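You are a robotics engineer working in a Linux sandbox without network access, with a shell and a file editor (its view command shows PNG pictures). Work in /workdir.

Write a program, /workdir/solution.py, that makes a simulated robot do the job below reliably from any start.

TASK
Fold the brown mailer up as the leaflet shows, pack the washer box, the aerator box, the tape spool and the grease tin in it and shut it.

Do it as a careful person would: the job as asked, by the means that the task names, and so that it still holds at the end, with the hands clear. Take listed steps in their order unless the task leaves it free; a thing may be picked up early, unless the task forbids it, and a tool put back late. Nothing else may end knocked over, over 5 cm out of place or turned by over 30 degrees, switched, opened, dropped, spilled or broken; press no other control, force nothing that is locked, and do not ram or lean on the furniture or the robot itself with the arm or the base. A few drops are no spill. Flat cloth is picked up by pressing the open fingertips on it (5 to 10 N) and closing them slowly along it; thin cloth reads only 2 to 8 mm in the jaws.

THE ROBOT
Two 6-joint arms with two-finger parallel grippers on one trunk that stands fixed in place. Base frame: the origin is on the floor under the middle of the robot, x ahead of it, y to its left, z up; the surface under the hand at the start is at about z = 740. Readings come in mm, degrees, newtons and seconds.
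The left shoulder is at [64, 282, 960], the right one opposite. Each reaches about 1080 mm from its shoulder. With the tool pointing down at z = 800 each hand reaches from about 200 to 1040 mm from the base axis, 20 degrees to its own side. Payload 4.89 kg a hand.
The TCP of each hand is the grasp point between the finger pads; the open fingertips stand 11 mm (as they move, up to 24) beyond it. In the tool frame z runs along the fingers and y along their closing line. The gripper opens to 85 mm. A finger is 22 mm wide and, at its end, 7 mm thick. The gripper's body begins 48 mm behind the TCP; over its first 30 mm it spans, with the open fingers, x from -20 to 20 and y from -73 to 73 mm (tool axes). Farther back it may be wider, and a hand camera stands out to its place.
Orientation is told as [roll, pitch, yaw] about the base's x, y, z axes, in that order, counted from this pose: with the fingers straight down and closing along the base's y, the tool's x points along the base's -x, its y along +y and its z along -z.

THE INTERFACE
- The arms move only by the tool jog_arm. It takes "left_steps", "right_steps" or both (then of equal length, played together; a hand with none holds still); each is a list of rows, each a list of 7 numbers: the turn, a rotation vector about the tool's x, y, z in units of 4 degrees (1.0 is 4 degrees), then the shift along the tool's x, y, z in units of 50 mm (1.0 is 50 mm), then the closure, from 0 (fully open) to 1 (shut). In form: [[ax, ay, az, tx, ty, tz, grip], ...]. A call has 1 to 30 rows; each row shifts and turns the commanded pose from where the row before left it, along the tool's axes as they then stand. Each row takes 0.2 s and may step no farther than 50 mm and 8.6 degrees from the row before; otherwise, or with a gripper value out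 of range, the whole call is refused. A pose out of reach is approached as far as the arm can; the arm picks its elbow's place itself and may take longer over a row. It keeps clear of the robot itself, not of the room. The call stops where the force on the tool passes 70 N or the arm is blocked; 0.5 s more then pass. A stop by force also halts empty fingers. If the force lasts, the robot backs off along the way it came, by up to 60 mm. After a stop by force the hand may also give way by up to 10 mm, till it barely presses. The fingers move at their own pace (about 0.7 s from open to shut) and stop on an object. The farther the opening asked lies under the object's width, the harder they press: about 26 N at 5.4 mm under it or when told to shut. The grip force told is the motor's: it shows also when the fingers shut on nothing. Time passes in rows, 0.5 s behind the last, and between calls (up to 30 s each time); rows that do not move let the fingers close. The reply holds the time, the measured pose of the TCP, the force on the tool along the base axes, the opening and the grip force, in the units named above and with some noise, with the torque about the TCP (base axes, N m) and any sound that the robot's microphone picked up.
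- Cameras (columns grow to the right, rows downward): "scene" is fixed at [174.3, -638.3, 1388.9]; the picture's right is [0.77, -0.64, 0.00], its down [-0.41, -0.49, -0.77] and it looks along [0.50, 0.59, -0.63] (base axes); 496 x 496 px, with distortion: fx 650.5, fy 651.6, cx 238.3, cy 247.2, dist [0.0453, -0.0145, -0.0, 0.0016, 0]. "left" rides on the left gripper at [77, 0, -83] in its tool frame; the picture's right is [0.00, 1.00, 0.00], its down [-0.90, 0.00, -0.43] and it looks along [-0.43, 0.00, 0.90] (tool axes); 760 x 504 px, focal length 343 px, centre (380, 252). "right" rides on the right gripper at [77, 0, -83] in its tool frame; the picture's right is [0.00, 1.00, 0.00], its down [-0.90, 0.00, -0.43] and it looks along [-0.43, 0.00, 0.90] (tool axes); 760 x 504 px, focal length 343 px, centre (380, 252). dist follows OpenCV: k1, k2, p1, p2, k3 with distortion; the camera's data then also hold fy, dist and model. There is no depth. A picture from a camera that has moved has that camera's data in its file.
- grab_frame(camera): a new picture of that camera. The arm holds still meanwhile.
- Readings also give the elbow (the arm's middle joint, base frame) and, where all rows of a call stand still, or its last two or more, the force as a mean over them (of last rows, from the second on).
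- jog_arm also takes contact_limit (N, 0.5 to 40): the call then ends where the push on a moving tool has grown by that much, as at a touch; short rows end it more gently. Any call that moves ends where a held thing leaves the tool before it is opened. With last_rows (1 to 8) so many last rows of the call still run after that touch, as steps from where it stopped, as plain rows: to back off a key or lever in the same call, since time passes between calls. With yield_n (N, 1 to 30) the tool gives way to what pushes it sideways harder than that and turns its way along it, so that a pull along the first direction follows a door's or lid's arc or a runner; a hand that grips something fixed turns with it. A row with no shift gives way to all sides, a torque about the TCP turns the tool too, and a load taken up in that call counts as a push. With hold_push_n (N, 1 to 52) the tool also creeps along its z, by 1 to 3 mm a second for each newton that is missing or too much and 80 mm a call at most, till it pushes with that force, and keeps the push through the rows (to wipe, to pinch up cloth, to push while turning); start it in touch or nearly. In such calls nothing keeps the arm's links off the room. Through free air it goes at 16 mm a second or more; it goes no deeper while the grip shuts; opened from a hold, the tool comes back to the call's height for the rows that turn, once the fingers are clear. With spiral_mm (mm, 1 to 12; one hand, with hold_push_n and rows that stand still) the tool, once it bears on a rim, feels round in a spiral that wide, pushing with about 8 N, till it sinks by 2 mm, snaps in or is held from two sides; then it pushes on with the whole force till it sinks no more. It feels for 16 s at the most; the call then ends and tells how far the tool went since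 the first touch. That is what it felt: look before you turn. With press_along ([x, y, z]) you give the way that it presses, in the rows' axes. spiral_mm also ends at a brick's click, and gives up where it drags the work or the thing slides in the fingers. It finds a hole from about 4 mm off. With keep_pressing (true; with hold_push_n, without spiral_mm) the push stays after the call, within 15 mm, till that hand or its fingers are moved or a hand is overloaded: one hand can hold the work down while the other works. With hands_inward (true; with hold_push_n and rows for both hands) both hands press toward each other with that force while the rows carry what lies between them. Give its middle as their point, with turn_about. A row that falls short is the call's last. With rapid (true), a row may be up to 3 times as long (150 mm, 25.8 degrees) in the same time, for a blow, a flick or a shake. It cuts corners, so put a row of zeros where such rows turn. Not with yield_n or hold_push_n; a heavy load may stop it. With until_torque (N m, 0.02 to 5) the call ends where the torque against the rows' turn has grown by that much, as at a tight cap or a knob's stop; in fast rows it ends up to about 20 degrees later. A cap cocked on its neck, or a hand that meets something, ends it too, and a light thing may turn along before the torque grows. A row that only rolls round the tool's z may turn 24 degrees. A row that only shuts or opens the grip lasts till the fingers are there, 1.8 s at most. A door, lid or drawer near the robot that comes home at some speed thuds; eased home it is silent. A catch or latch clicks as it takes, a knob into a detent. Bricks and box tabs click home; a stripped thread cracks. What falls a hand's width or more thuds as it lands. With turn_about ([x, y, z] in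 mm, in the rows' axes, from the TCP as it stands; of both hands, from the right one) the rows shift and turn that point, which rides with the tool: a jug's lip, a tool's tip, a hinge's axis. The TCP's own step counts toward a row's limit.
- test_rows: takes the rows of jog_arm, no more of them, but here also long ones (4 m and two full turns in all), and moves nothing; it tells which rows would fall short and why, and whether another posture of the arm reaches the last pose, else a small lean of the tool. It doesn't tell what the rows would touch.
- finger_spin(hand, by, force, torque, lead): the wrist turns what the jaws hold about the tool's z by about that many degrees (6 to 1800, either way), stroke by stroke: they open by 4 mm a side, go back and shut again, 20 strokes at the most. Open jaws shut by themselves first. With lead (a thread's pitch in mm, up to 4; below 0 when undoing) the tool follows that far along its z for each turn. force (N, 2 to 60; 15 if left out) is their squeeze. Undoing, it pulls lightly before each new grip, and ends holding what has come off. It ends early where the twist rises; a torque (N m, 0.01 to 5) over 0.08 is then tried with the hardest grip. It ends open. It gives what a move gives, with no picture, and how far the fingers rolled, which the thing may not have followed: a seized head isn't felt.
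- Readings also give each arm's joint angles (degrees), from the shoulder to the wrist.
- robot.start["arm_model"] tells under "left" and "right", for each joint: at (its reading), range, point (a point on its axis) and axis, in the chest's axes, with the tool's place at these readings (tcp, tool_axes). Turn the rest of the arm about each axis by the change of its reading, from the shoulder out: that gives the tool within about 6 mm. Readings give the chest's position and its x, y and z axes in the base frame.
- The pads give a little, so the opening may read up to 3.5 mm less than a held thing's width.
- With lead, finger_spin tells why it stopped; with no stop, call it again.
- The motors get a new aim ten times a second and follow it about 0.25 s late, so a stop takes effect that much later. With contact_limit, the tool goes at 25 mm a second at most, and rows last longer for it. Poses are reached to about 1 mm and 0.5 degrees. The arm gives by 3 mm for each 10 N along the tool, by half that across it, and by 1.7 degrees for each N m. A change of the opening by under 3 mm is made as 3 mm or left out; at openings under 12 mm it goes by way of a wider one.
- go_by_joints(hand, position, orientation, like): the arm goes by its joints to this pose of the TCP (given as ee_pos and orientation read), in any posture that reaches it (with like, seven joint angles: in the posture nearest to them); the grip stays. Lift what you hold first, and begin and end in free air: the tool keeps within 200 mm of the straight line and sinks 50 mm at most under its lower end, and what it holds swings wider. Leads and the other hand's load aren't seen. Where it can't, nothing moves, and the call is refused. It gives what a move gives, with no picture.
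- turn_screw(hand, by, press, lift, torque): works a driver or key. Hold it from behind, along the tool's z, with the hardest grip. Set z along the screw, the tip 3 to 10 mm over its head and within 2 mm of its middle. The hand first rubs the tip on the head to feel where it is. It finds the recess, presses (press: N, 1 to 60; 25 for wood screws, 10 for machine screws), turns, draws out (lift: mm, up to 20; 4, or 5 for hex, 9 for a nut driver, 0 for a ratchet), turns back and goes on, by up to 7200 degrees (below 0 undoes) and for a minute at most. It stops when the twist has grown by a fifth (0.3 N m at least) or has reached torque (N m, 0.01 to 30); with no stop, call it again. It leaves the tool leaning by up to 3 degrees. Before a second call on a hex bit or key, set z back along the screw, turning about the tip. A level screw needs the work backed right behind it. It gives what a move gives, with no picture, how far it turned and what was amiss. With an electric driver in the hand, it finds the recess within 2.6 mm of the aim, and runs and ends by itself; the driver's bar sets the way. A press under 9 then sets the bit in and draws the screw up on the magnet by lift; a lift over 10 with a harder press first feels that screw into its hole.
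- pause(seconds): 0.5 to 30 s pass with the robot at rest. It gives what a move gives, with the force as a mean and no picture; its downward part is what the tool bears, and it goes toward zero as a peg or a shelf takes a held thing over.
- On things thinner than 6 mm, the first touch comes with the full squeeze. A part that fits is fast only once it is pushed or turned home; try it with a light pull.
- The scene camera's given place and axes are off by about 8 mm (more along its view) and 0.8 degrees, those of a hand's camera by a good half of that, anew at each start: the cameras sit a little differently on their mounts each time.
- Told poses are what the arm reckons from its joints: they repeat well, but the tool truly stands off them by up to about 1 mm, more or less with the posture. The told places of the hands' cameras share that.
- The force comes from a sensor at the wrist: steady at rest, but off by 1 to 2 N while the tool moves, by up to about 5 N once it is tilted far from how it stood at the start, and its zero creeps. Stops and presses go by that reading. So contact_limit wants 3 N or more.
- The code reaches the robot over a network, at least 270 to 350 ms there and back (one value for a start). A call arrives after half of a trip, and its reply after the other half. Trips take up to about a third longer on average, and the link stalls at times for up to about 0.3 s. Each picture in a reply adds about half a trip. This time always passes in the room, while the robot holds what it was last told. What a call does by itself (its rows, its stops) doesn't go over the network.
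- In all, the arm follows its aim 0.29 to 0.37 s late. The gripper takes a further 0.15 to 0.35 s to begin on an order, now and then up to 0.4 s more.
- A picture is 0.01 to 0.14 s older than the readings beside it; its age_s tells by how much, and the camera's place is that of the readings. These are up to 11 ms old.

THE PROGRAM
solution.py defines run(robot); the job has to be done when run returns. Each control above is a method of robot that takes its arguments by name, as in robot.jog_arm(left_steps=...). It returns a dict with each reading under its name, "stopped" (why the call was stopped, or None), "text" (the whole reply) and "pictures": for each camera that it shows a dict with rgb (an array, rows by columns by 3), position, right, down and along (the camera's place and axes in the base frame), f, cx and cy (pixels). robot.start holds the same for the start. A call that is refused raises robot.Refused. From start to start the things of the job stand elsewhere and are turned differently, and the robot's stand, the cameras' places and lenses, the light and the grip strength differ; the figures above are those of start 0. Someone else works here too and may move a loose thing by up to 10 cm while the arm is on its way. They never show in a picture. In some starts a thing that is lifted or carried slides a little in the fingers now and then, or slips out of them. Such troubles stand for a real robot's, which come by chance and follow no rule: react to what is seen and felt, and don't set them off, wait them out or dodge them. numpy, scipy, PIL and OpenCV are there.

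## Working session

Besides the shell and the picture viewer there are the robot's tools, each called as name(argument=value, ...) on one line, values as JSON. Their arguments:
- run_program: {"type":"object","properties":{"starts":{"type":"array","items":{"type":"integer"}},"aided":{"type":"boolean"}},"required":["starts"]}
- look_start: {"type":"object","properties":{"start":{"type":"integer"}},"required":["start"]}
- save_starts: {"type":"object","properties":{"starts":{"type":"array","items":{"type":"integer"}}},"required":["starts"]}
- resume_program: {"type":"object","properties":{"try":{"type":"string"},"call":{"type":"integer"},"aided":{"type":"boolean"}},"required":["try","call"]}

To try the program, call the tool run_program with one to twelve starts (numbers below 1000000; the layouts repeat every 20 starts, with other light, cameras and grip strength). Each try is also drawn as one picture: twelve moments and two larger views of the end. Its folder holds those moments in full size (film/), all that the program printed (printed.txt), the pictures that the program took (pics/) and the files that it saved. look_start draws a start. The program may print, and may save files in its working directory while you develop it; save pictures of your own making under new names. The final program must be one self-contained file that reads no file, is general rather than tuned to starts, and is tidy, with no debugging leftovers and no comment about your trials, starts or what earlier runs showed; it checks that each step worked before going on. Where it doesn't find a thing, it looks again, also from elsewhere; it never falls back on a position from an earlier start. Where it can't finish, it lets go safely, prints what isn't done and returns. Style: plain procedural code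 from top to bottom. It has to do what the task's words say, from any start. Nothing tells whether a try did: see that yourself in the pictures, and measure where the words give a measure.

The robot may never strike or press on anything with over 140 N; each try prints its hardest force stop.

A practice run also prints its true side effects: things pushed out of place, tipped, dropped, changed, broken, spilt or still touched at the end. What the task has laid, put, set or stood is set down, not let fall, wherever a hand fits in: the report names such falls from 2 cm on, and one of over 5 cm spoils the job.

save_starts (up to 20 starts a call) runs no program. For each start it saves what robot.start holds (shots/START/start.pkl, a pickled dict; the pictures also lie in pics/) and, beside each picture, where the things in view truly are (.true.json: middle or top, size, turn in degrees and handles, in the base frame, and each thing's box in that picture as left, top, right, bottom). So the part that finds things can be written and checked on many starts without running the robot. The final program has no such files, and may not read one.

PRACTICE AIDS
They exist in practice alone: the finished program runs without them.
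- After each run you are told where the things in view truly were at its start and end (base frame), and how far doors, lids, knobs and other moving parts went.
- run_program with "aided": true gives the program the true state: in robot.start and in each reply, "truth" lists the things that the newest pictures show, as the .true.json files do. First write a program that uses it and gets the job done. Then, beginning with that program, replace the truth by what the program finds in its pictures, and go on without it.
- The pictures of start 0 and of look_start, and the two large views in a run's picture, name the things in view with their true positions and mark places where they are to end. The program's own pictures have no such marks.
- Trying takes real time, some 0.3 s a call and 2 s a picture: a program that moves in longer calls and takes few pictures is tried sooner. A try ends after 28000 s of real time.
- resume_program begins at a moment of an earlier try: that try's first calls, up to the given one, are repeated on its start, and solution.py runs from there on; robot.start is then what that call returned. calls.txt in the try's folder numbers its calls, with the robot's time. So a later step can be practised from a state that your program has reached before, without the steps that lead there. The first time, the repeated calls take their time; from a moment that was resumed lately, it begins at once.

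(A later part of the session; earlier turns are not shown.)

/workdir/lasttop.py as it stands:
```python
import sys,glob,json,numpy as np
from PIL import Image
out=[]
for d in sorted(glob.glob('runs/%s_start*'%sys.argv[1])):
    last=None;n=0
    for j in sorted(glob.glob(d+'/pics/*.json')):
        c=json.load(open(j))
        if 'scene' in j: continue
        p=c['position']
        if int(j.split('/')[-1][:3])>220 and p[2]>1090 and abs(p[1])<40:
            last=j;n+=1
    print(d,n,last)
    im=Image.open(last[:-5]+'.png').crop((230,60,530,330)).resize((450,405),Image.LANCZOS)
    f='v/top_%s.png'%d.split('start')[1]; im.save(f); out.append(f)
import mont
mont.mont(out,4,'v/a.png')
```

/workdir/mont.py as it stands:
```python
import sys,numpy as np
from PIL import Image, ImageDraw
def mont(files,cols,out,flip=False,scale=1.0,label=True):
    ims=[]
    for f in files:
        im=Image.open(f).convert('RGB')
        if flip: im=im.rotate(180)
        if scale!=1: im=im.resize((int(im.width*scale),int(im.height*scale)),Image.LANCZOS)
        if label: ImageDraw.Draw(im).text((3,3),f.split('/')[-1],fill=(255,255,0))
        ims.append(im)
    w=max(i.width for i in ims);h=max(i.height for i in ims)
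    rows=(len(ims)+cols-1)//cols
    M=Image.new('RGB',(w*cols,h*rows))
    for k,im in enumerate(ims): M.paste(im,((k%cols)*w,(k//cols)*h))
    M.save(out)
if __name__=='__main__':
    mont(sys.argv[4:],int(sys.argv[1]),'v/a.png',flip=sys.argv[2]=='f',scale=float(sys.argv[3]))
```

View /workdir/v/a.png

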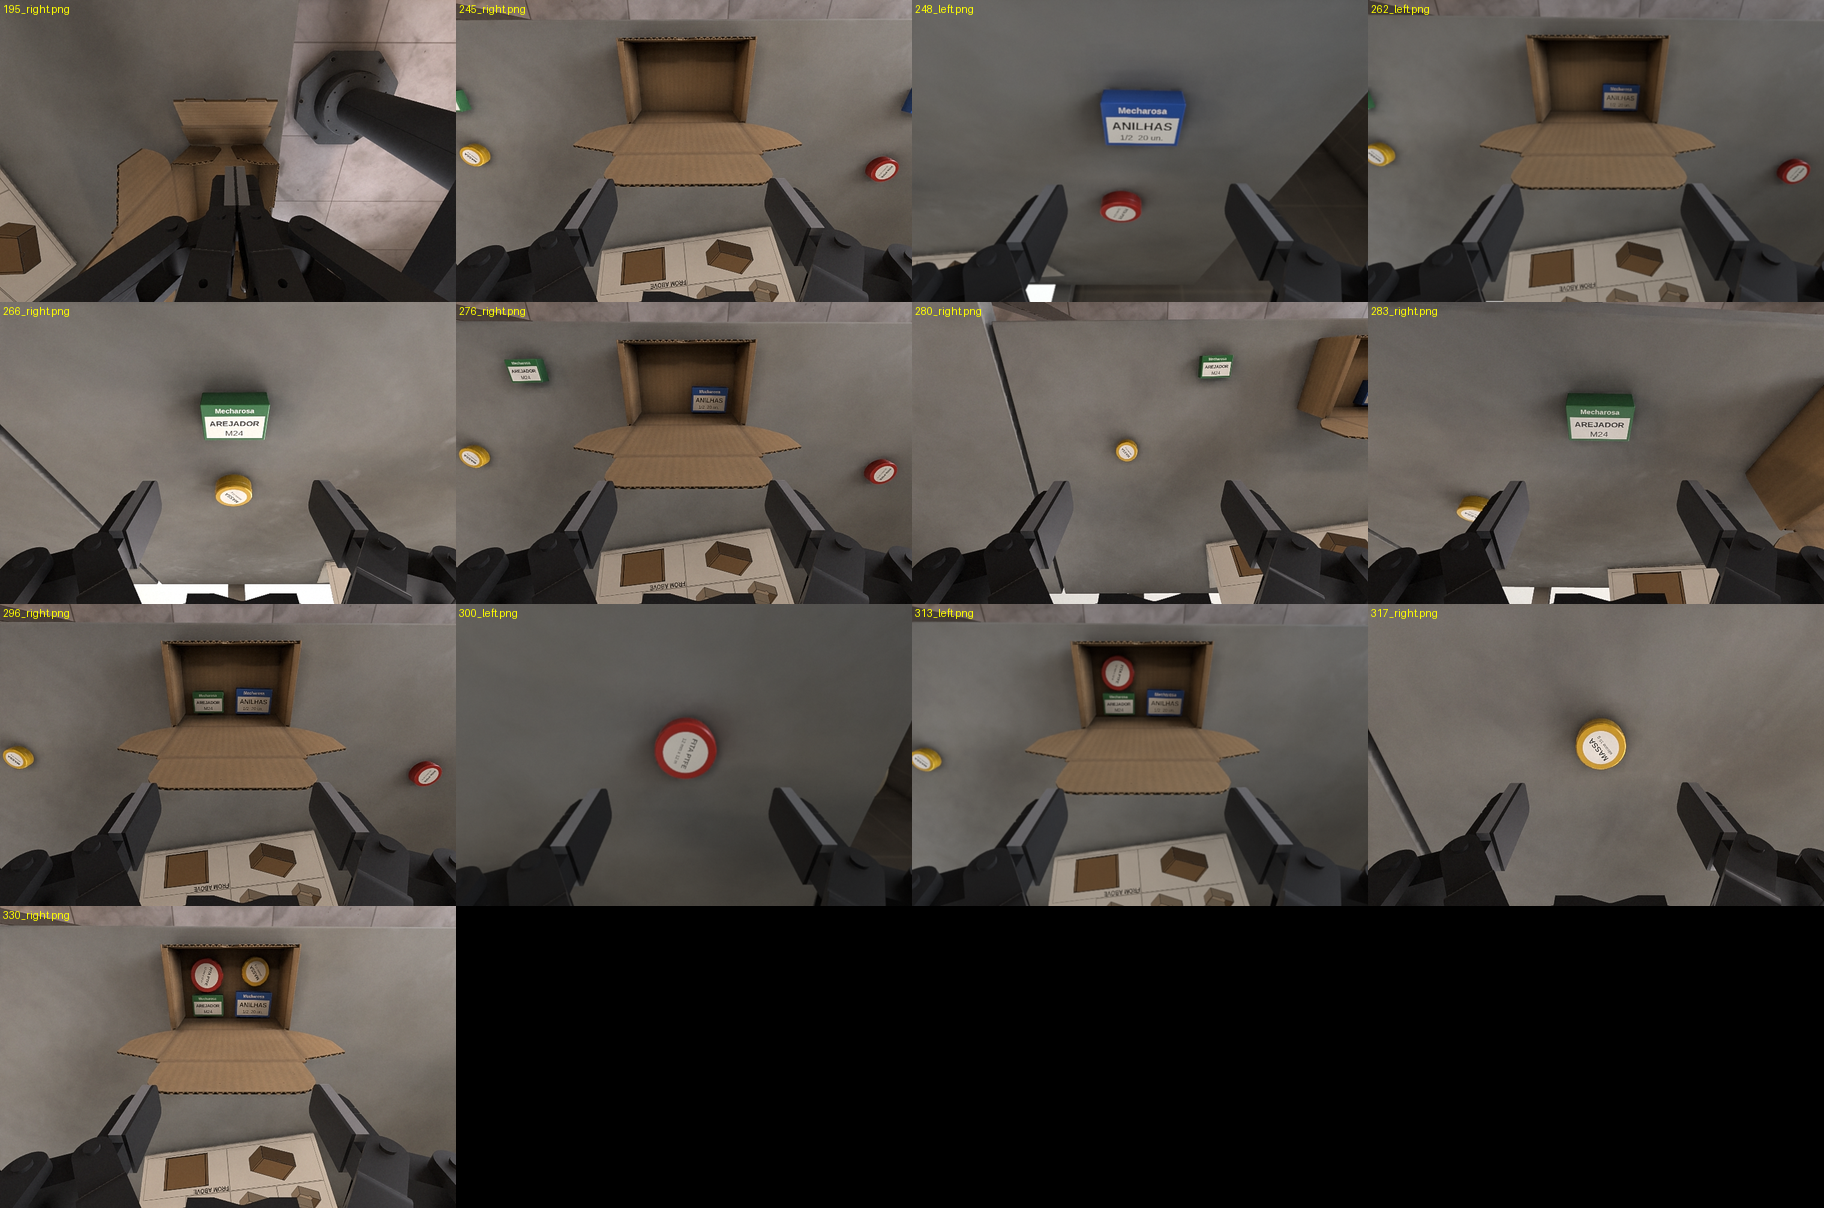

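run_program(starts=[108,109,110,111,114,115,116,118,2047,3013,5122,7335])

```text
start 108: the program ran to its end; ended at 854 s after 342 calls; force stops 0; side effects: none; picture: runs/045_start108/film.png
truly, at the start (base frame, mm): brown mailer middle [531.0, -25.0, 741.0], turned -45.0 degrees; washer box middle [596.0, 263.0, 749.0], turned 40.0 degrees; brown mailer inside top [534.0, -23.0, 743.0], turned -45.0 degrees; aerator box middle [522.0, -269.0, 749.0], turned -148.0 degrees; tape spool middle [518.0, 362.0, 748.0], turned -90.0 degrees; grease tin middle [458.0, -202.0, 748.0], turned -99.0 degrees; brown mailer left lid wing middle [585.0, 169.0, 741.0], turned to 0.0 degrees (shut 90.0, open 0.0); brown mailer right front ear middle [547.0, -165.0, 741.0], turned to -0.0 degrees (shut 90.0, open 0.0); brown mailer right inner wall middle [664.0, -160.0, 741.0], turned to 0.0 degrees (shut 90.0, open 0.0); brown mailer right wall top middle [640.0, -135.0, 741.0], turned to 0.0 degrees (shut 90.0, open 0.0); brown mailer right outer wall middle [615.0, -111.0, 741.0], turned to -0.0 degrees (shut 90.0, open 0.0); brown mailer tuck flap middle [714.0, 156.0, 741.0], turned to -0.0 degrees (shut 90.0, open 0.0); brown mailer left back ear middle [515.0, 114.0, 741.0], turned to 0.0 degrees (shut 90.0, open 0.0); brown mailer lid middle [655.0, 97.0, 741.0], turned to -0.0 degrees (shut 90.0, open 0.0); brown mailer front wall middle [469.0, -87.0, 741.0], turned to 0.0 degrees (shut 90.0, open 0.0); brown mailer right back ear middle [670.0, -43.0, 741.0], turned to 0.0 degrees (shut 90.0, open 0.0)
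truly, at the end (base frame, mm): brown mailer right wall top middle [467.0, -81.0, 804.0], turned to 91.6 degrees (shut 90.0, open 0.0); brown mailer left wall top middle [539.0, 74.0, 804.0], turned to 92.6 degrees (shut 90.0, open 0.0); brown mailer right outer wall middle [465.0, -84.0, 773.0], turned to 89.6 degrees (shut 90.0, open 0.0); brown mailer left outer wall middle [540.0, 77.0, 773.0], turned to 89.6 degrees (shut 90.0, open 0.0); brown mailer right inner wall middle [468.0, -77.0, 773.0], turned to 87.7 degrees (shut 90.0, open 0.0); brown mailer right lid wing middle [472.0, -72.0, 779.0], turned to 95.7 degrees (shut 90.0, open 0.0); brown mailer left inner wall middle [537.0, 70.0, 773.0], turned to 86.8 degrees (shut 90.0, open 0.0); brown mailer left lid wing middle [536.0, 64.0, 779.0], turned to 93.7 degrees (shut 90.0, open 0.0)
truly, parts that move: brown mailer left lid wing turns from 90 (shut) to 0 (open) degrees: 0 at the start, -0.1 to 161.1 on the way, 93.7 at the end; brown mailer right front ear turns from 90 (shut) to 0 (open) degrees: -0 at the start, -1.4 to 145.5 on the way, 89.5 at the end; brown mailer right inner wall turns from 90 (shut) to 0 (open) degrees: 0 at the start, 0 to 108.7 on the way, 87.7 at the end; brown mailer right wall top turns from 90 (shut) to 0 (open) degrees: 0 at the start, 0 to 99.5 on the way, 91.6 at the end; brown mailer right outer wall turns from 90 (shut) to 0 (open) degrees: -0 at the start, -0 to 90.4 on the way, 89.6 at the end; brown mailer tuck flap turns from 90 (shut) to 0 (open) degrees: -0 at the start, -1 to 117.3 on the way, 88.3 at the end; brown mailer left back ear turns from 90 (shut) to 0 (open) degrees: 0 at the start, -31.8 to 140.5 on the way, 89.5 at the end; brown mailer lid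 turns from 90 (shut) to 0 (open) degrees: -0 at the start, -3.1 to 91.3 on the way, 91.3 at the end
The mailer is folded, packed and shut.

start 109: the program ran to its end; ended at 827 s after 340 calls; force stops 0; side effects: none; picture: runs/045_start109/film.png
truly, at the start (base frame, mm): brown mailer middle [591.0, -40.0, 741.0], turned 137.0 degrees; washer box middle [819.0, 291.0, 749.0], turned 125.0 degrees; brown mailer inside top [589.0, -43.0, 743.0], turned 137.0 degrees; aerator box middle [606.0, -363.0, 749.0], turned 170.0 degrees; tape spool middle [612.0, 286.0, 748.0], turned 177.0 degrees; grease tin middle [786.0, -233.0, 748.0], turned -93.0 degrees; brown mailer right front ear middle [570.0, 98.0, 741.0], turned to -0.0 degrees (shut 90.0, open 0.0); brown mailer left lid wing middle [546.0, -236.0, 741.0], turned to 0.0 degrees (shut 90.0, open 0.0); brown mailer left back ear middle [613.0, -178.0, 741.0], turned to 0.0 degrees (shut 90.0, open 0.0); brown mailer right wall top middle [478.0, 65.0, 741.0], turned to 0.0 degrees (shut 90.0, open 0.0); brown mailer right inner wall middle [453.0, 89.0, 741.0], turned to 0.0 degrees (shut 90.0, open 0.0); brown mailer right outer wall middle [503.0, 42.0, 741.0], turned to -0.0 degrees (shut 90.0, open 0.0); brown mailer left inner wall middle [730.0, -169.0, 741.0], turned to 0.0 degrees (shut 90.0, open 0.0); brown mailer left wall top middle [705.0, -145.0, 741.0], turned to 0.0 degrees (shut 90.0, open 0.0); brown mailer front wall middle [651.0, 24.0, 741.0], turned to 0.0 degrees (shut 90.0, open 0.0); brown mailer left outer wall middle [679.0, -122.0, 741.0], turned to -0.0 degrees (shut 90.0, open 0.0)
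truly, at the end (base frame, mm): brown mailer right wall top middle [470.0, -80.0, 804.0], turned to 93.1 degrees (shut 90.0, open 0.0); brown mailer left wall top middle [543.0, 74.0, 804.0], turned to 92.8 degrees (shut 90.0, open 0.0); brown mailer right outer wall middle [468.0, -83.0, 773.0], turned to 89.6 degrees (shut 90.0, open 0.0); brown mailer left outer wall middle [544.0, 77.0, 773.0], turned to 89.6 degrees (shut 90.0, open 0.0); brown mailer right inner wall middle [471.0, -77.0, 773.0], turned to 86.2 degrees (shut 90.0, open 0.0); brown mailer right lid wing middle [475.0, -72.0, 779.0], turned to 95.0 degrees (shut 90.0, open 0.0); brown mailer left lid wing middle [540.0, 65.0, 779.0], turned to 93.1 degrees (shut 90.0, open 0.0)
truly, parts that move: brown mailer right front ear turns from 90 (shut) to 0 (open) degrees: -0 at the start, -0 to 147.5 on the way, 89.5 at the end; brown mailer left lid wing turns from 90 (shut) to 0 (open) degrees: 0 at the start, -0.2 to 159.7 on the way, 93.1 at the end; brown mailer left back ear turns from 90 (shut) to 0 (open) degrees: 0 at the start, -22.8 to 146.1 on the way, 89.5 at the end; brown mailer right wall top turns from 90 (shut) to 0 (open) degrees: 0 at the start, 0 to 99 on the way, 93.1 at the end; brown mailer right inner wall turns from 90 (shut) to 0 (open) degrees: 0 at the start, 0 to 109 on the way, 86.2 at the end; brown mailer right outer wall turns from 90 (shut) to 0 (open) degrees: -0 at the start, -0 to 90.4 on the way, 89.6 at the end; brown mailer left inner wall turns from 90 (shut) to 0 (open) degrees: 0 at the start, 0 to 107.9 on the way, 86.6 at the end; brown mailer left wall top turns from 90 (shut) to 0 (open) degrees: 0 at the start, 0 to 99.5 on the way, 92.8 at the end
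The mailer is folded, packed and shut.

start 110: the program ran to its end; ended at 816 s after 319 calls; force stops 0; side effects: none; picture: runs/045_start110/film.png
truly, at the start (base frame, mm): brown mailer middle [620.0, 70.0, 741.0], turned -144.0 degrees; washer box middle [549.0, 328.0, 749.0], turned -30.0 degrees; brown mailer inside top [623.0, 67.0, 743.0], turned -144.0 degrees; aerator box middle [718.0, -254.0, 749.0], turned 150.0 degrees; tape spool middle [629.0, 294.0, 748.0], turned -91.0 degrees; grease tin middle [626.0, -455.0, 748.0], turned -115.0 degrees; brown mailer front wall middle [569.0, 141.0, 741.0], turned to 0.0 degrees (shut 90.0, open 0.0); brown mailer right front ear middle [480.0, 76.0, 741.0], turned to -0.0 degrees (shut 90.0, open 0.0); brown mailer left front ear middle [658.0, 205.0, 741.0], turned to -0.0 degrees (shut 90.0, open 0.0); brown mailer right lid wing middle [643.0, -130.0, 741.0], turned to 0.0 degrees (shut 90.0, open 0.0); brown mailer right outer wall middle [523.0, 0.0, 741.0], turned to -0.0 degrees (shut 90.0, open 0.0); brown mailer left outer wall middle [717.0, 141.0, 741.0], turned to -0.0 degrees (shut 90.0, open 0.0); brown mailer right wall top middle [495.0, -21.0, 741.0], turned to 0.0 degrees (shut 90.0, open 0.0); brown mailer right back ear middle [583.0, -64.0, 741.0], turned to 0.0 degrees (shut 90.0, open 0.0); brown mailer tuck flap middle [772.0, -137.0, 741.0], turned to -0.0 degrees (shut 90.0, open 0.0); brown mailer left wall top middle [745.0, 162.0, 741.0], turned to 0.0 degrees (shut 90.0, open 0.0)
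truly, at the end (base frame, mm): brown mailer left wall top middle [546.0, 81.0, 804.0], turned to 93.3 degrees (shut 90.0, open 0.0); brown mailer right wall top middle [478.0, -75.0, 804.0], turned to 92.0 degrees (shut 90.0, open 0.0); brown mailer left outer wall middle [548.0, 84.0, 773.0], turned to 89.6 degrees (shut 90.0, open 0.0); brown mailer left lid wing middle [543.0, 72.0, 779.0], turned to 94.2 degrees (shut 90.0, open 0.0); brown mailer right outer wall middle [477.0, -78.0, 773.0], turned to 89.6 degrees (shut 90.0, open 0.0); brown mailer right inner wall middle [480.0, -71.0, 773.0], turned to 87.4 degrees (shut 90.0, open 0.0); brown mailer right lid wing middle [483.0, -66.0, 779.0], turned to 94.3 degrees (shut 90.0, open 0.0)
truly, parts that move: brown mailer front wall turns from 90 (shut) to 0 (open) degrees: 0 at the start, -3.4 to 130.7 on the way, 89.3 at the end; brown mailer right front ear turns from 90 (shut) to 0 (open) degrees: -0 at the start, -0 to 146.5 on the way, 89.5 at the end; brown mailer left front ear turns from 90 (shut) to 0 (open) degrees: -0 at the start, -0 to 148.5 on the way, 89.5 at the end; brown mailer right lid wing turns from 90 (shut) to 0 (open) degrees: 0 at the start, 0 to 161.1 on the way, 94.3 at the end; brown mailer right outer wall turns from 90 (shut) to 0 (open) degrees: -0 at the start, -0 to 90.4 on the way, 89.6 at the end; brown mailer left outer wall turns from 90 (shut) to 0 (open) degrees: -0 at the start, -0.1 to 90.4 on the way, 89.6 at the end; brown mailer right wall top turns from 90 (shut) to 0 (open) degrees: 0 at the start, 0 to 99.5 on the way, 92 at the end; brown mailer right back ear turns from 90 (shut) to 0 (open) degrees: 0 at the start, -27.8 to 149.5 on the way, 89.5 at the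 end
The mailer is folded, packed and shut.

start 111: the program ran to its end; ended at 805 s after 315 calls; force stops 0; side effects: none; picture: runs/045_start111/film.png
truly, at the start (base frame, mm): brown mailer middle [555.0, -45.0, 741.0], turned -95.0 degrees; washer box middle [467.0, 215.0, 749.0], turned 33.0 degrees; brown mailer inside top [559.0, -45.0, 743.0], turned -95.0 degrees; aerator box middle [567.0, -407.0, 749.0], turned -43.0 degrees; tape spool middle [725.0, 304.0, 748.0], turned 73.0 degrees; grease tin middle [736.0, -258.0, 748.0], turned -108.0 degrees; brown mailer right inner wall middle [540.0, -234.0, 741.0], turned to 0.0 degrees (shut 90.0, open 0.0); brown mailer right wall top middle [542.0, -199.0, 741.0], turned to 0.0 degrees (shut 90.0, open 0.0); brown mailer right back ear middle [633.0, -162.0, 741.0], turned to 0.0 degrees (shut 90.0, open 0.0); brown mailer right outer wall middle [545.0, -165.0, 741.0], turned to -0.0 degrees (shut 90.0, open 0.0); brown mailer left inner wall middle [571.0, 143.0, 741.0], turned to 0.0 degrees (shut 90.0, open 0.0); brown mailer right lid wing middle [721.0, -160.0, 741.0], turned to 0.0 degrees (shut 90.0, open 0.0); brown mailer left wall top middle [568.0, 109.0, 741.0], turned to 0.0 degrees (shut 90.0, open 0.0); brown mailer right front ear middle [460.0, -147.0, 741.0], turned to -0.0 degrees (shut 90.0, open 0.0); brown mailer left outer wall middle [565.0, 74.0, 741.0], turned to -0.0 degrees (shut 90.0, open 0.0); brown mailer back wall middle [643.0, -52.0, 741.0], turned to -0.0 degrees (shut 90.0, open 0.0)
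truly, at the end (base frame, mm): brown mailer left wall top middle [536.0, 78.0, 804.0], turned to 92.6 degrees (shut 90.0, open 0.0); brown mailer right wall top middle [467.0, -78.0, 804.0], turned to 93.4 degrees (shut 90.0, open 0.0); brown mailer left outer wall middle [537.0, 81.0, 773.0], turned to 89.6 degrees (shut 90.0, open 0.0); brown mailer right outer wall middle [465.0, -81.0, 773.0], turned to 89.6 degrees (shut 90.0, open 0.0); brown mailer left lid wing middle [533.0, 68.0, 779.0], turned to 94.7 degrees (shut 90.0, open 0.0); brown mailer right inner wall middle [468.0, -74.0, 773.0], turned to 85.9 degrees (shut 90.0, open 0.0); brown mailer right lid wing middle [472.0, -69.0, 779.0], turned to 94.8 degrees (shut 90.0, open 0.0)
truly, parts that move: brown mailer right inner wall turns from 90 (shut) to 0 (open) degrees: 0 at the start, 0 to 108.9 on the way, 85.9 at the end; brown mailer right wall top turns from 90 (shut) to 0 (open) degrees: 0 at the start, 0 to 99.4 on the way, 93.4 at the end; brown mailer right back ear turns from 90 (shut) to 0 (open) degrees: 0 at the start, -27.8 to 149.6 on the way, 89.5 at the end; brown mailer right outer wall turns from 90 (shut) to 0 (open) degrees: -0 at the start, -0 to 90.4 on the way, 89.6 at the end; brown mailer left inner wall turns from 90 (shut) to 0 (open) degrees: 0 at the start, 0 to 109.7 on the way, 86.7 at the end; brown mailer right lid wing turns from 90 (shut) to 0 (open) degrees: 0 at the start, 0 to 162.2 on the way, 94.8 at the end; brown mailer left wall top turns from 90 (shut) to 0 (open) degrees: 0 at the start, 0 to 99.5 on the way, 92.6 at the end; brown mailer right front ear turns from 90 (shut) to 0 (open) degrees: -0 at the start, -0 to 144.3 on the way, 89.5 at the end
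The mailer is folded, packed and shut.

start 114: the program ran to its end; ended at 803 s after 327 calls; force stops 0; side effects: none; picture: runs/045_start114/film.png
truly, at the start (base frame, mm): brown mailer middle [521.0, 36.0, 741.0], turned -84.0 degrees; washer box middle [528.0, 307.0, 749.0], turned -152.0 degrees; brown mailer inside top [525.0, 37.0, 743.0], turned -84.0 degrees; aerator box middle [674.0, -140.0, 749.0], turned -18.0 degrees; tape spool middle [753.0, 242.0, 748.0], turned -133.0 degrees; grease tin middle [483.0, -329.0, 748.0], turned -41.0 degrees; brown mailer right inner wall middle [541.0, -152.0, 741.0], turned to 0.0 degrees (shut 90.0, open 0.0); brown mailer right wall top middle [537.0, -118.0, 741.0], turned to 0.0 degrees (shut 90.0, open 0.0); brown mailer right outer wall middle [534.0, -83.0, 741.0], turned to -0.0 degrees (shut 90.0, open 0.0); brown mailer right front ear middle [446.0, -82.0, 741.0], turned to -0.0 degrees (shut 90.0, open 0.0); brown mailer left lid wing middle [683.0, 155.0, 741.0], turned to 0.0 degrees (shut 90.0, open 0.0); brown mailer right back ear middle [619.0, -64.0, 741.0], turned to 0.0 degrees (shut 90.0, open 0.0); brown mailer left back ear middle [595.0, 155.0, 741.0], turned to 0.0 degrees (shut 90.0, open 0.0); brown mailer left inner wall middle [500.0, 224.0, 741.0], turned to 0.0 degrees (shut 90.0, open 0.0); brown mailer left wall top middle [504.0, 190.0, 741.0], turned to 0.0 degrees (shut 90.0, open 0.0); brown mailer left outer wall middle [508.0, 156.0, 741.0], turned to -0.0 degrees (shut 90.0, open 0.0)
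truly, at the end (base frame, mm): brown mailer middle [501.0, 1.0, 741.0], turned -114.0 degrees; brown mailer left wall top middle [535.0, 79.0, 804.0], turned to 93.0 degrees (shut 90.0, open 0.0); brown mailer right wall top middle [466.0, -77.0, 804.0], turned to 92.7 degrees (shut 90.0, open 0.0); brown mailer left outer wall middle [537.0, 82.0, 773.0], turned to 89.6 degrees (shut 90.0, open 0.0); brown mailer right outer wall middle [465.0, -80.0, 773.0], turned to 89.6 degrees (shut 90.0, open 0.0); brown mailer left inner wall middle [534.0, 75.0, 773.0], turned to 86.4 degrees (shut 90.0, open 0.0); brown mailer right inner wall middle [468.0, -74.0, 773.0], turned to 86.6 degrees (shut 90.0, open 0.0); brown mailer left lid wing middle [532.0, 69.0, 779.0], turned to 94.3 degrees (shut 90.0, open 0.0); brown mailer right lid wing middle [471.0, -69.0, 779.0], turned to 94.3 degrees (shut 90.0, open 0.0)
truly, parts that move: brown mailer right inner wall turns from 90 (shut) to 0 (open) degrees: 0 at the start, 0 to 106.4 on the way, 86.6 at the end; brown mailer right wall top turns from 90 (shut) to 0 (open) degrees: 0 at the start, 0 to 99.4 on the way, 92.7 at the end; brown mailer right outer wall turns from 90 (shut) to 0 (open) degrees: -0 at the start, -0 to 90.4 on the way, 89.6 at the end; brown mailer right front ear turns from 90 (shut) to 0 (open) degrees: -0 at the start, -0 to 145.1 on the way, 89.5 at the end; brown mailer left lid wing turns from 90 (shut) to 0 (open) degrees: 0 at the start, -0.1 to 161.8 on the way, 94.3 at the end; brown mailer right back ear turns from 90 (shut) to 0 (open) degrees: 0 at the start, -29.9 to 147.1 on the way, 89.5 at the end; brown mailer left back ear turns from 90 (shut) to 0 (open) degrees: 0 at the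 start, -29.9 to 147.7 on the way, 89.5 at the end; brown mailer left inner wall turns from 90 (shut) to 0 (open) degrees: 0 at the start, 0 to 109.1 on the way, 86.4 at the end
The mailer is folded, packed and shut.

start 115: the program ran to its end; ended at 827 s after 326 calls; force stops 0; side effects: none; picture: runs/045_start115/film.png
truly, at the start (base frame, mm): brown mailer middle [716.0, -15.0, 741.0], turned -144.0 degrees; washer box middle [745.0, 321.0, 749.0], turned -25.0 degrees; brown mailer inside top [719.0, -18.0, 743.0], turned -144.0 degrees; aerator box middle [531.0, -377.0, 749.0], turned -100.0 degrees; tape spool middle [486.0, 167.0, 748.0], turned 0.0 degrees; grease tin middle [547.0, -254.0, 748.0], turned -137.0 degrees; brown mailer right lid wing middle [737.0, -215.0, 741.0], turned to 0.0 degrees (shut 90.0, open 0.0); brown mailer right back ear middle [677.0, -149.0, 741.0], turned to 0.0 degrees (shut 90.0, open 0.0); brown mailer right inner wall middle [563.0, -125.0, 741.0], turned to 0.0 degrees (shut 90.0, open 0.0); brown mailer right wall top middle [590.0, -105.0, 741.0], turned to 0.0 degrees (shut 90.0, open 0.0); brown mailer right outer wall middle [619.0, -85.0, 741.0], turned to -0.0 degrees (shut 90.0, open 0.0); brown mailer lid middle [818.0, -157.0, 741.0], turned to 0.0 degrees (shut 90.0, open 0.0); brown mailer back wall middle [768.0, -87.0, 741.0], turned to -0.0 degrees (shut 90.0, open 0.0); brown mailer tuck flap middle [866.0, -224.0, 741.0], turned to -0.0 degrees (shut 90.0, open 0.0); brown mailer left front ear middle [755.0, 120.0, 741.0], turned to -0.0 degrees (shut 90.0, open 0.0); brown mailer front wall middle [665.0, 57.0, 741.0], turned to 0.0 degrees (shut 90.0, open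 0.0)
truly, at the end (base frame, mm): brown mailer left wall top middle [551.0, 81.0, 804.0], turned to 92.9 degrees (shut 90.0, open 0.0); brown mailer right wall top middle [485.0, -76.0, 805.0], turned to 89.4 degrees (shut 90.0, open 0.0); brown mailer left outer wall middle [552.0, 84.0, 773.0], turned to 89.6 degrees (shut 90.0, open 0.0); brown mailer right outer wall middle [484.0, -79.0, 773.0], turned to 89.6 degrees (shut 90.0, open 0.0); brown mailer left lid wing middle [548.0, 72.0, 779.0], turned to 93.5 degrees (shut 90.0, open 0.0); brown mailer right inner wall middle [486.0, -72.0, 774.0], turned to 90.0 degrees (shut 90.0, open 0.0); brown mailer right lid wing middle [490.0, -67.0, 779.0], turned to 94.5 degrees (shut 90.0, open 0.0)
truly, parts that move: brown mailer right lid wing turns from 90 (shut) to 0 (open) degrees: 0 at the start, 0 to 161.5 on the way, 94.5 at the end; brown mailer right back ear turns from 90 (shut) to 0 (open) degrees: 0 at the start, -26.2 to 149.1 on the way, 89.5 at the end; brown mailer right inner wall turns from 90 (shut) to 0 (open) degrees: 0 at the start, 0 to 110 on the way, 90 at the end; brown mailer right wall top turns from 90 (shut) to 0 (open) degrees: 0 at the start, 0 to 99.2 on the way, 89.4 at the end; brown mailer right outer wall turns from 90 (shut) to 0 (open) degrees: -0 at the start, -0 to 90.4 on the way, 89.6 at the end; brown mailer lid turns from 90 (shut) to 0 (open) degrees: 0 at the start, -3.2 to 91.3 on the way, 91.3 at the end; brown mailer back wall turns from 90 (shut) to 0 (open) degrees: -0 at the start, -0 to 147.3 on the way, 91.1 at the end; brown mailer tuck flap turns from 90 (shut) to 0 (open) degrees: -0 at the start, -0.3 to 116.7 on the way, 88.3 at the end
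The mailer is folded, packed and shut.

start 116: the program ran to its end; ended at 868 s after 347 calls; force stops 0; side effects: none; picture: runs/045_start116/film.png
truly, at the start (base frame, mm): brown mailer middle [566.0, 129.0, 741.0], turned 58.0 degrees; washer box middle [446.0, 424.0, 749.0], turned 69.0 degrees; brown mailer inside top [562.0, 131.0, 743.0], turned 58.0 degrees; aerator box middle [649.0, -339.0, 749.0], turned 87.0 degrees; tape spool middle [767.0, 264.0, 748.0], turned -29.0 degrees; grease tin middle [675.0, -64.0, 748.0], turned 107.0 degrees; brown mailer right back ear middle [550.0, 268.0, 741.0], turned to 0.0 degrees (shut 90.0, open 0.0); brown mailer right inner wall middle [666.0, 289.0, 741.0], turned to 0.0 degrees (shut 90.0, open 0.0); brown mailer right wall top middle [648.0, 260.0, 741.0], turned to 0.0 degrees (shut 90.0, open 0.0); brown mailer right outer wall middle [629.0, 231.0, 741.0], turned to -0.0 degrees (shut 90.0, open 0.0); brown mailer right lid wing middle [470.0, 306.0, 741.0], turned to 0.0 degrees (shut 90.0, open 0.0); brown mailer back wall middle [491.0, 175.0, 741.0], turned to -0.0 degrees (shut 90.0, open 0.0); brown mailer right front ear middle [697.0, 176.0, 741.0], turned to -0.0 degrees (shut 90.0, open 0.0); brown mailer lid middle [418.0, 221.0, 741.0], turned to -0.0 degrees (shut 90.0, open 0.0); brown mailer left front ear middle [581.0, -10.0, 741.0], turned to -0.0 degrees (shut 90.0, open 0.0); brown mailer front wall middle [640.0, 82.0, 741.0], turned to 0.0 degrees (shut 90.0, open 0.0)
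truly, at the end (base frame, mm): brown mailer left wall top middle [535.0, 77.0, 804.0], turned to 92.2 degrees (shut 90.0, open 0.0); brown mailer right wall top middle [464.0, -78.0, 804.0], turned to 92.4 degrees (shut 90.0, open 0.0); brown mailer left outer wall middle [536.0, 80.0, 773.0], turned to 89.6 degrees (shut 90.0, open 0.0); brown mailer right outer wall middle [463.0, -81.0, 773.0], turned to 89.6 degrees (shut 90.0, open 0.0); brown mailer right inner wall middle [466.0, -75.0, 773.0], turned to 86.9 degrees (shut 90.0, open 0.0); brown mailer right lid wing middle [469.0, -69.0, 779.0], turned to 95.7 degrees (shut 90.0, open 0.0); brown mailer left lid wing middle [532.0, 68.0, 779.0], turned to 94.2 degrees (shut 90.0, open 0.0)
truly, parts that move: brown mailer right back ear turns from 90 (shut) to 0 (open) degrees: 0 at the start, -28.2 to 147.4 on the way, 89.5 at the end; brown mailer right inner wall turns from 90 (shut) to 0 (open) degrees: 0 at the start, 0 to 109.4 on the way, 86.9 at the end; brown mailer right wall top turns from 90 (shut) to 0 (open) degrees: 0 at the start, 0 to 99.4 on the way, 92.4 at the end; brown mailer right outer wall turns from 90 (shut) to 0 (open) degrees: -0 at the start, -0 to 90.4 on the way, 89.6 at the end; brown mailer right lid wing turns from 90 (shut) to 0 (open) degrees: 0 at the start, 0 to 163.8 on the way, 95.7 at the end; brown mailer back wall turns from 90 (shut) to 0 (open) degrees: -0 at the start, -0 to 148.4 on the way, 91.1 at the end; brown mailer right front ear turns from 90 (shut) to 0 (open) degrees: -0 at the start, -0 to 146.3 on the way, 89.5 at the end; brown mailer lid turns from 90 (shut) to 0 (open) degrees: -0 at the start, -2 to 91.3 on the way, 91.3 at the end
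The mailer is folded, packed and shut.

start 118: the program ran to its end; ended at 766 s after 305 calls; force stops 0; side effects: none; picture: runs/045_start118/film.png
truly, at the start (base frame, mm): brown mailer middle [599.0, -7.0, 741.0], turned -19.0 degrees; washer box middle [461.0, 253.0, 749.0], turned -115.0 degrees; brown mailer inside top [600.0, -3.0, 743.0], turned -19.0 degrees; aerator box middle [683.0, -255.0, 749.0], turned 127.0 degrees; tape spool middle [577.0, 407.0, 748.0], turned 152.0 degrees; grease tin middle [516.0, -382.0, 748.0], turned -56.0 degrees; brown mailer tuck flap middle [681.0, 237.0, 741.0], turned to -0.0 degrees (shut 90.0, open 0.0); brown mailer lid middle [655.0, 159.0, 741.0], turned to -0.0 degrees (shut 90.0, open 0.0); brown mailer left lid wing middle [560.0, 191.0, 741.0], turned to 0.0 degrees (shut 90.0, open 0.0); brown mailer right lid wing middle [750.0, 127.0, 741.0], turned to 0.0 degrees (shut 90.0, open 0.0); brown mailer right front ear middle [675.0, -124.0, 741.0], turned to -0.0 degrees (shut 90.0, open 0.0); brown mailer back wall middle [627.0, 77.0, 741.0], turned to -0.0 degrees (shut 90.0, open 0.0); brown mailer front wall middle [571.0, -90.0, 741.0], turned to 0.0 degrees (shut 90.0, open 0.0); brown mailer left back ear middle [522.0, 111.0, 741.0], turned to 0.0 degrees (shut 90.0, open 0.0); brown mailer right back ear middle [731.0, 40.0, 741.0], turned to 0.0 degrees (shut 90.0, open 0.0); brown mailer left front ear middle [467.0, -54.0, 741.0], turned to -0.0 degrees (shut 90.0, open 0.0)
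truly, at the end (base frame, mm): brown mailer middle [499.0, 2.0, 741.0], turned -114.0 degrees; brown mailer left wall top middle [534.0, 80.0, 804.0], turned to 93.1 degrees (shut 90.0, open 0.0); brown mailer right wall top middle [465.0, -76.0, 804.0], turned to 92.3 degrees (shut 90.0, open 0.0); brown mailer left outer wall middle [536.0, 83.0, 773.0], turned to 89.6 degrees (shut 90.0, open 0.0); brown mailer right outer wall middle [463.0, -79.0, 773.0], turned to 89.6 degrees (shut 90.0, open 0.0); brown mailer left lid wing middle [531.0, 70.0, 779.0], turned to 95.3 degrees (shut 90.0, open 0.0); brown mailer right inner wall middle [466.0, -72.0, 773.0], turned to 87.0 degrees (shut 90.0, open 0.0); brown mailer right lid wing middle [470.0, -67.0, 779.0], turned to 95.3 degrees (shut 90.0, open 0.0)
truly, parts that move: brown mailer tuck flap turns from 90 (shut) to 0 (open) degrees: -0 at the start, -0.6 to 117.8 on the way, 88.3 at the end; brown mailer lid turns from 90 (shut) to 0 (open) degrees: -0 at the start, -2.9 to 91.3 on the way, 91.3 at the end; brown mailer left lid wing turns from 90 (shut) to 0 (open) degrees: 0 at the start, 0 to 163.5 on the way, 95.3 at the end; brown mailer right lid wing turns from 90 (shut) to 0 (open) degrees: 0 at the start, 0 to 163.4 on the way, 95.3 at the end; brown mailer right front ear turns from 90 (shut) to 0 (open) degrees: -0 at the start, -0 to 146.6 on the way, 89.5 at the end; brown mailer back wall turns from 90 (shut) to 0 (open) degrees: -0 at the start, -0 to 148.3 on the way, 91.1 at the end; brown mailer front wall turns from 90 (shut) to 0 (open) degrees: 0 at the start, -3.6 to 130.1 on the way, 89.2 at the end; brown mailer left back ear turns from 90 (shut) to 0 (open) degrees: 0 at the start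, -28 to 148.5 on the way, 89.5 at the end
The mailer is folded, packed and shut.

start 2047: the program ran to its end; ended at 840 s after 329 calls; force stops 0; side effects: none; picture: runs/045_start2047/film.png
truly, at the start (base frame, mm): brown mailer middle [738.0, 195.0, 741.0], turned 45.0 degrees; washer box middle [648.0, 547.0, 749.0], turned 127.0 degrees; brown mailer inside top [735.0, 198.0, 743.0], turned 45.0 degrees; aerator box middle [798.0, -259.0, 749.0], turned 28.0 degrees; tape spool middle [878.0, 454.0, 748.0], turned 77.0 degrees; grease tin middle [690.0, -76.0, 748.0], turned -41.0 degrees; brown mailer right lid wing middle [684.0, 390.0, 741.0], turned to 0.0 degrees (shut 90.0, open 0.0); brown mailer tuck flap middle [555.0, 376.0, 741.0], turned to -0.0 degrees (shut 90.0, open 0.0); brown mailer left inner wall middle [605.0, 61.0, 741.0], turned to 0.0 degrees (shut 90.0, open 0.0); brown mailer lid middle [614.0, 318.0, 741.0], turned to -0.0 degrees (shut 90.0, open 0.0); brown mailer left wall top middle [629.0, 85.0, 741.0], turned to 0.0 degrees (shut 90.0, open 0.0); brown mailer right back ear middle [753.0, 335.0, 741.0], turned to 0.0 degrees (shut 90.0, open 0.0); brown mailer left front ear middle [722.0, 56.0, 741.0], turned to -0.0 degrees (shut 90.0, open 0.0); brown mailer left outer wall middle [653.0, 110.0, 741.0], turned to -0.0 degrees (shut 90.0, open 0.0); brown mailer back wall middle [675.0, 257.0, 741.0], turned to -0.0 degrees (shut 90.0, open 0.0); brown mailer left lid wing middle [543.0, 247.0, 741.0], turned to 0.0 degrees (shut 90.0, open 0.0)
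truly, at the end (base frame, mm): brown mailer right wall top middle [531.0, -76.0, 804.0], turned to 92.8 degrees (shut 90.0, open 0.0); brown mailer left wall top middle [599.0, 80.0, 804.0], turned to 92.2 degrees (shut 90.0, open 0.0); brown mailer right outer wall middle [530.0, -80.0, 773.0], turned to 89.6 degrees (shut 90.0, open 0.0); brown mailer left outer wall middle [601.0, 83.0, 773.0], turned to 89.6 degrees (shut 90.0, open 0.0); brown mailer right inner wall middle [533.0, -73.0, 773.0], turned to 86.5 degrees (shut 90.0, open 0.0); brown mailer right lid wing middle [536.0, -67.0, 779.0], turned to 95.1 degrees (shut 90.0, open 0.0); brown mailer left lid wing middle [597.0, 71.0, 779.0], turned to 92.9 degrees (shut 90.0, open 0.0)
truly, parts that move: brown mailer right lid wing turns from 90 (shut) to 0 (open) degrees: 0 at the start, 0 to 162.5 on the way, 95.1 at the end; brown mailer tuck flap turns from 90 (shut) to 0 (open) degrees: -0 at the start, -0.8 to 117 on the way, 88.3 at the end; brown mailer left inner wall turns from 90 (shut) to 0 (open) degrees: 0 at the start, 0 to 109 on the way, 87.1 at the end; brown mailer lid turns from 90 (shut) to 0 (open) degrees: -0 at the start, -4.1 to 91.3 on the way, 91.3 at the end; brown mailer left wall top turns from 90 (shut) to 0 (open) degrees: 0 at the start, 0 to 99.4 on the way, 92.2 at the end; brown mailer right back ear turns from 90 (shut) to 0 (open) degrees: 0 at the start, -25.8 to 148.4 on the way, 89.5 at the end; brown mailer left front ear turns from 90 (shut) to 0 (open) degrees: -0 at the start, -0 to 149.2 on the way, 89.5 at the end; brown mailer left outer wall turns from 90 (shut) to 0 (open) degrees: -0 at the start, -0.1 to 90.4 on the way, 89.6 at the end
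The mailer is folded, packed and shut.

start 3013: the program ran to its end; ended at 773 s after 315 calls; force stops 0; side effects: none; picture: runs/045_start3013/film.png
truly, at the start (base frame, mm): brown mailer middle [619.0, -80.0, 741.0], turned -70.0 degrees; washer box middle [900.0, 285.0, 749.0], turned -46.0 degrees; brown mailer inside top [623.0, -79.0, 743.0], turned -70.0 degrees; aerator box middle [514.0, -317.0, 749.0], turned -61.0 degrees; tape spool middle [577.0, 262.0, 748.0], turned -175.0 degrees; grease tin middle [487.0, -392.0, 748.0], turned -83.0 degrees; brown mailer right inner wall middle [682.0, -258.0, 741.0], turned to 0.0 degrees (shut 90.0, open 0.0); brown mailer left inner wall middle [555.0, 98.0, 741.0], turned to 0.0 degrees (shut 90.0, open 0.0); brown mailer right wall top middle [671.0, -226.0, 741.0], turned to 0.0 degrees (shut 90.0, open 0.0); brown mailer left wall top middle [567.0, 66.0, 741.0], turned to 0.0 degrees (shut 90.0, open 0.0); brown mailer left outer wall middle [579.0, 33.0, 741.0], turned to -0.0 degrees (shut 90.0, open 0.0); brown mailer right outer wall middle [659.0, -193.0, 741.0], turned to -0.0 degrees (shut 90.0, open 0.0); brown mailer right front ear middle [574.0, -213.0, 741.0], turned to -0.0 degrees (shut 90.0, open 0.0); brown mailer left back ear middle [664.0, 53.0, 741.0], turned to 0.0 degrees (shut 90.0, open 0.0); brown mailer left front ear middle [500.0, -6.0, 741.0], turned to -0.0 degrees (shut 90.0, open 0.0); brown mailer right back ear middle [737.0, -155.0, 741.0], turned to 0.0 degrees (shut 90.0, open 0.0)
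truly, at the end (base frame, mm): brown mailer left wall top middle [552.0, 79.0, 804.0], turned to 93.2 degrees (shut 90.0, open 0.0); brown mailer right wall top middle [480.0, -75.0, 805.0], turned to 88.6 degrees (shut 90.0, open 0.0); brown mailer left outer wall middle [554.0, 82.0, 773.0], turned to 89.6 degrees (shut 90.0, open 0.0); brown mailer right outer wall middle [478.0, -78.0, 773.0], turned to 89.6 degrees (shut 90.0, open 0.0); brown mailer left lid wing middle [549.0, 70.0, 779.0], turned to 92.9 degrees (shut 90.0, open 0.0); brown mailer right inner wall middle [481.0, -71.0, 774.0], turned to 90.7 degrees (shut 90.0, open 0.0); brown mailer right lid wing middle [485.0, -66.0, 779.0], turned to 94.8 degrees (shut 90.0, open 0.0)
truly, parts that move: brown mailer right inner wall turns from 90 (shut) to 0 (open) degrees: 0 at the start, 0 to 108.7 on the way, 90.7 at the end; brown mailer left inner wall turns from 90 (shut) to 0 (open) degrees: 0 at the start, 0 to 108.8 on the way, 86.2 at the end; brown mailer right wall top turns from 90 (shut) to 0 (open) degrees: 0 at the start, 0 to 99.2 on the way, 88.6 at the end; brown mailer left wall top turns from 90 (shut) to 0 (open) degrees: 0 at the start, 0 to 99.5 on the way, 93.2 at the end; brown mailer left outer wall turns from 90 (shut) to 0 (open) degrees: -0 at the start, -0.1 to 90.4 on the way, 89.6 at the end; brown mailer right outer wall turns from 90 (shut) to 0 (open) degrees: -0 at the start, -0 to 90.4 on the way, 89.6 at the end; brown mailer right front ear turns from 90 (shut) to 0 (open) degrees: -0 at the start, -0 to 143.7 on the way, 89.5 at the end; brown mailer left back ear turns from 90 (shut) to 0 (open) degrees: 0 at the start, -27.8 to 145.8 on the way, 89.5 at the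 end
The mailer is folded, packed and shut.

start 5122: the program ran to its end; ended at 839 s after 340 calls; force stops 0; side effects: none; picture: runs/045_start5122/film.png
truly, at the start (base frame, mm): brown mailer middle [721.0, 132.0, 741.0], turned -14.0 degrees; washer box middle [584.0, 259.0, 749.0], turned 75.0 degrees; brown mailer inside top [722.0, 136.0, 743.0], turned -14.0 degrees; aerator box middle [617.0, -89.0, 749.0], turned -120.0 degrees; tape spool middle [929.0, 355.0, 748.0], turned 174.0 degrees; grease tin middle [664.0, -362.0, 748.0], turned -175.0 degrees; brown mailer left lid wing middle [665.0, 325.0, 741.0], turned to 0.0 degrees (shut 90.0, open 0.0); brown mailer tuck flap middle [783.0, 381.0, 741.0], turned to -0.0 degrees (shut 90.0, open 0.0); brown mailer lid middle [763.0, 301.0, 741.0], turned to -0.0 degrees (shut 90.0, open 0.0); brown mailer left back ear middle [635.0, 242.0, 741.0], turned to 0.0 degrees (shut 90.0, open 0.0); brown mailer back wall middle [742.0, 217.0, 741.0], turned to -0.0 degrees (shut 90.0, open 0.0); brown mailer right lid wing middle [860.0, 277.0, 741.0], turned to 0.0 degrees (shut 90.0, open 0.0); brown mailer left outer wall middle [604.0, 161.0, 741.0], turned to -0.0 degrees (shut 90.0, open 0.0); brown mailer left wall top middle [570.0, 169.0, 741.0], turned to -0.0 degrees (shut 90.0, open 0.0); brown mailer left inner wall middle [537.0, 177.0, 741.0], turned to -0.0 degrees (shut 90.0, open 0.0); brown mailer right back ear middle [848.0, 189.0, 741.0], turned to 0.0 degrees (shut 90.0, open 0.0)
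truly, at the end (base frame, mm): brown mailer right wall top middle [582.0, -79.0, 804.0], turned to 93.1 degrees (shut 90.0, open 0.0); brown mailer right outer wall middle [580.0, -82.0, 773.0], turned to 89.6 degrees (shut 90.0, open 0.0); brown mailer right inner wall middle [583.0, -76.0, 773.0], turned to 86.3 degrees (shut 90.0, open 0.0); brown mailer left wall top middle [652.0, 76.0, 804.0], turned to 92.8 degrees (shut 90.0, open 0.0); brown mailer right lid wing middle [587.0, -70.0, 779.0], turned to 95.0 degrees (shut 90.0, open 0.0); brown mailer left outer wall middle [653.0, 79.0, 773.0], turned to 89.6 degrees (shut 90.0, open 0.0); brown mailer left inner wall middle [650.0, 72.0, 773.0], turned to 86.6 degrees (shut 90.0, open 0.0); brown mailer left lid wing middle [649.0, 67.0, 779.0], turned to 94.1 degrees (shut 90.0, open 0.0)
truly, parts that move: brown mailer left lid wing turns from 90 (shut) to 0 (open) degrees: 0 at the start, -0.2 to 161.6 on the way, 94.1 at the end; brown mailer tuck flap turns from 90 (shut) to 0 (open) degrees: -0 at the start, -0 to 115.8 on the way, 88.3 at the end; brown mailer lid turns from 90 (shut) to 0 (open) degrees: -0 at the start, -3 to 91.3 on the way, 91.3 at the end; brown mailer left back ear turns from 90 (shut) to 0 (open) degrees: 0 at the start, -27.8 to 145.6 on the way, 89.5 at the end; brown mailer back wall turns from 90 (shut) to 0 (open) degrees: -0 at the start, -0 to 148.1 on the way, 91.1 at the end; brown mailer right lid wing turns from 90 (shut) to 0 (open) degrees: 0 at the start, 0 to 162.8 on the way, 95 at the end; brown mailer left outer wall turns from 90 (shut) to 0 (open) degrees: -0 at the start, -0.1 to 90.4 on the way, 89.6 at the end; brown mailer left wall top turns from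 90 (shut) to 0 (open) degrees: -0 at the start, -0 to 99.5 on the way, 92.8 at the end
The mailer is folded, packed and shut.

start 7335: the program ran to its end; ended at 824 s after 318 calls; force stops 0; side effects: none; picture: runs/045_start7335/film.png
truly, at the start (base frame, mm): brown mailer middle [716.0, -15.0, 741.0], turned -144.0 degrees; washer box middle [745.0, 321.0, 749.0], turned -25.0 degrees; brown mailer inside top [719.0, -18.0, 743.0], turned -144.0 degrees; aerator box middle [531.0, -377.0, 749.0], turned -100.0 degrees; tape spool middle [486.0, 167.0, 748.0], turned 0.0 degrees; grease tin middle [547.0, -254.0, 748.0], turned -137.0 degrees; brown mailer right inner wall middle [563.0, -125.0, 741.0], turned to 0.0 degrees (shut 90.0, open 0.0); brown mailer right wall top middle [590.0, -105.0, 741.0], turned to 0.0 degrees (shut 90.0, open 0.0); brown mailer right back ear middle [677.0, -149.0, 741.0], turned to 0.0 degrees (shut 90.0, open 0.0); brown mailer right lid wing middle [737.0, -215.0, 741.0], turned to 0.0 degrees (shut 90.0, open 0.0); brown mailer right outer wall middle [619.0, -85.0, 741.0], turned to -0.0 degrees (shut 90.0, open 0.0); brown mailer right front ear middle [577.0, -8.0, 741.0], turned to -0.0 degrees (shut 90.0, open 0.0); brown mailer front wall middle [665.0, 57.0, 741.0], turned to 0.0 degrees (shut 90.0, open 0.0); brown mailer back wall middle [768.0, -87.0, 741.0], turned to -0.0 degrees (shut 90.0, open 0.0); brown mailer lid middle [818.0, -157.0, 741.0], turned to 0.0 degrees (shut 90.0, open 0.0); brown mailer left front ear middle [755.0, 120.0, 741.0], turned to -0.0 degrees (shut 90.0, open 0.0)
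truly, at the end (base frame, mm): brown mailer left wall top middle [552.0, 81.0, 804.0], turned to 93.0 degrees (shut 90.0, open 0.0); brown mailer right wall top middle [484.0, -75.0, 805.0], turned to 89.6 degrees (shut 90.0, open 0.0); brown mailer left outer wall middle [554.0, 84.0, 773.0], turned to 89.6 degrees (shut 90.0, open 0.0); brown mailer right outer wall middle [483.0, -78.0, 773.0], turned to 89.6 degrees (shut 90.0, open 0.0); brown mailer left inner wall middle [551.0, 78.0, 773.0], turned to 86.4 degrees (shut 90.0, open 0.0); brown mailer left lid wing middle [550.0, 72.0, 779.0], turned to 92.7 degrees (shut 90.0, open 0.0); brown mailer right inner wall middle [485.0, -71.0, 774.0], turned to 89.7 degrees (shut 90.0, open 0.0); brown mailer right lid wing middle [489.0, -66.0, 779.0], turned to 95.0 degrees (shut 90.0, open 0.0)
truly, parts that move: brown mailer right inner wall turns from 90 (shut) to 0 (open) degrees: 0 at the start, 0 to 110.5 on the way, 89.7 at the end; brown mailer right wall top turns from 90 (shut) to 0 (open) degrees: 0 at the start, 0 to 99.3 on the way, 89.6 at the end; brown mailer right back ear turns from 90 (shut) to 0 (open) degrees: 0 at the start, -25.7 to 148.6 on the way, 89.5 at the end; brown mailer right lid wing turns from 90 (shut) to 0 (open) degrees: 0 at the start, 0 to 162.4 on the way, 95 at the end; brown mailer right outer wall turns from 90 (shut) to 0 (open) degrees: -0 at the start, -0 to 90.4 on the way, 89.6 at the end; brown mailer right front ear turns from 90 (shut) to 0 (open) degrees: -0 at the start, -0 to 142.1 on the way, 89.5 at the end; brown mailer front wall turns from 90 (shut) to 0 (open) degrees: 0 at the start, -3.4 to 133.6 on the way, 89.3 at the end; brown mailer back wall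 turns from 90 (shut) to 0 (open) degrees: -0 at the start, -0 to 147.1 on the way, 91.1 at the end
The mailer is folded, packed and shut.
```

```bash
cd /workdir; python3 lasttop.py 045; cp v/a.png v/b.png; f=""; for d in runs/045_start*; do f="$f $(ls $d/pics/*.png | tail -1)"; done; python3 mont.py 4 n 0.6 $f
```

```text
runs/045_start108 5 runs/045_start108/pics/341_right.json
runs/045_start109 5 runs/045_start109/pics/338_right.json
runs/045_start110 5 runs/045_start110/pics/315_right.json
runs/045_start111 5 runs/045_start111/pics/311_right.json
runs/045_start114 5 runs/045_start114/pics/325_right.json
runs/045_start115 5 runs/045_start115/pics/323_right.json
runs/045_start116 6 runs/045_start116/pics/346_right.json
runs/045_start118 5 runs/045_start118/pics/301_right.json
runs/045_start2047 5 runs/045_start2047/pics/325_right.json
runs/045_start3013 5 runs/045_start3013/pics/312_right.json
runs/045_start5122 5 runs/045_start5122/pics/337_right.json
runs/045_start7335 5 runs/045_start7335/pics/315_right.json
```

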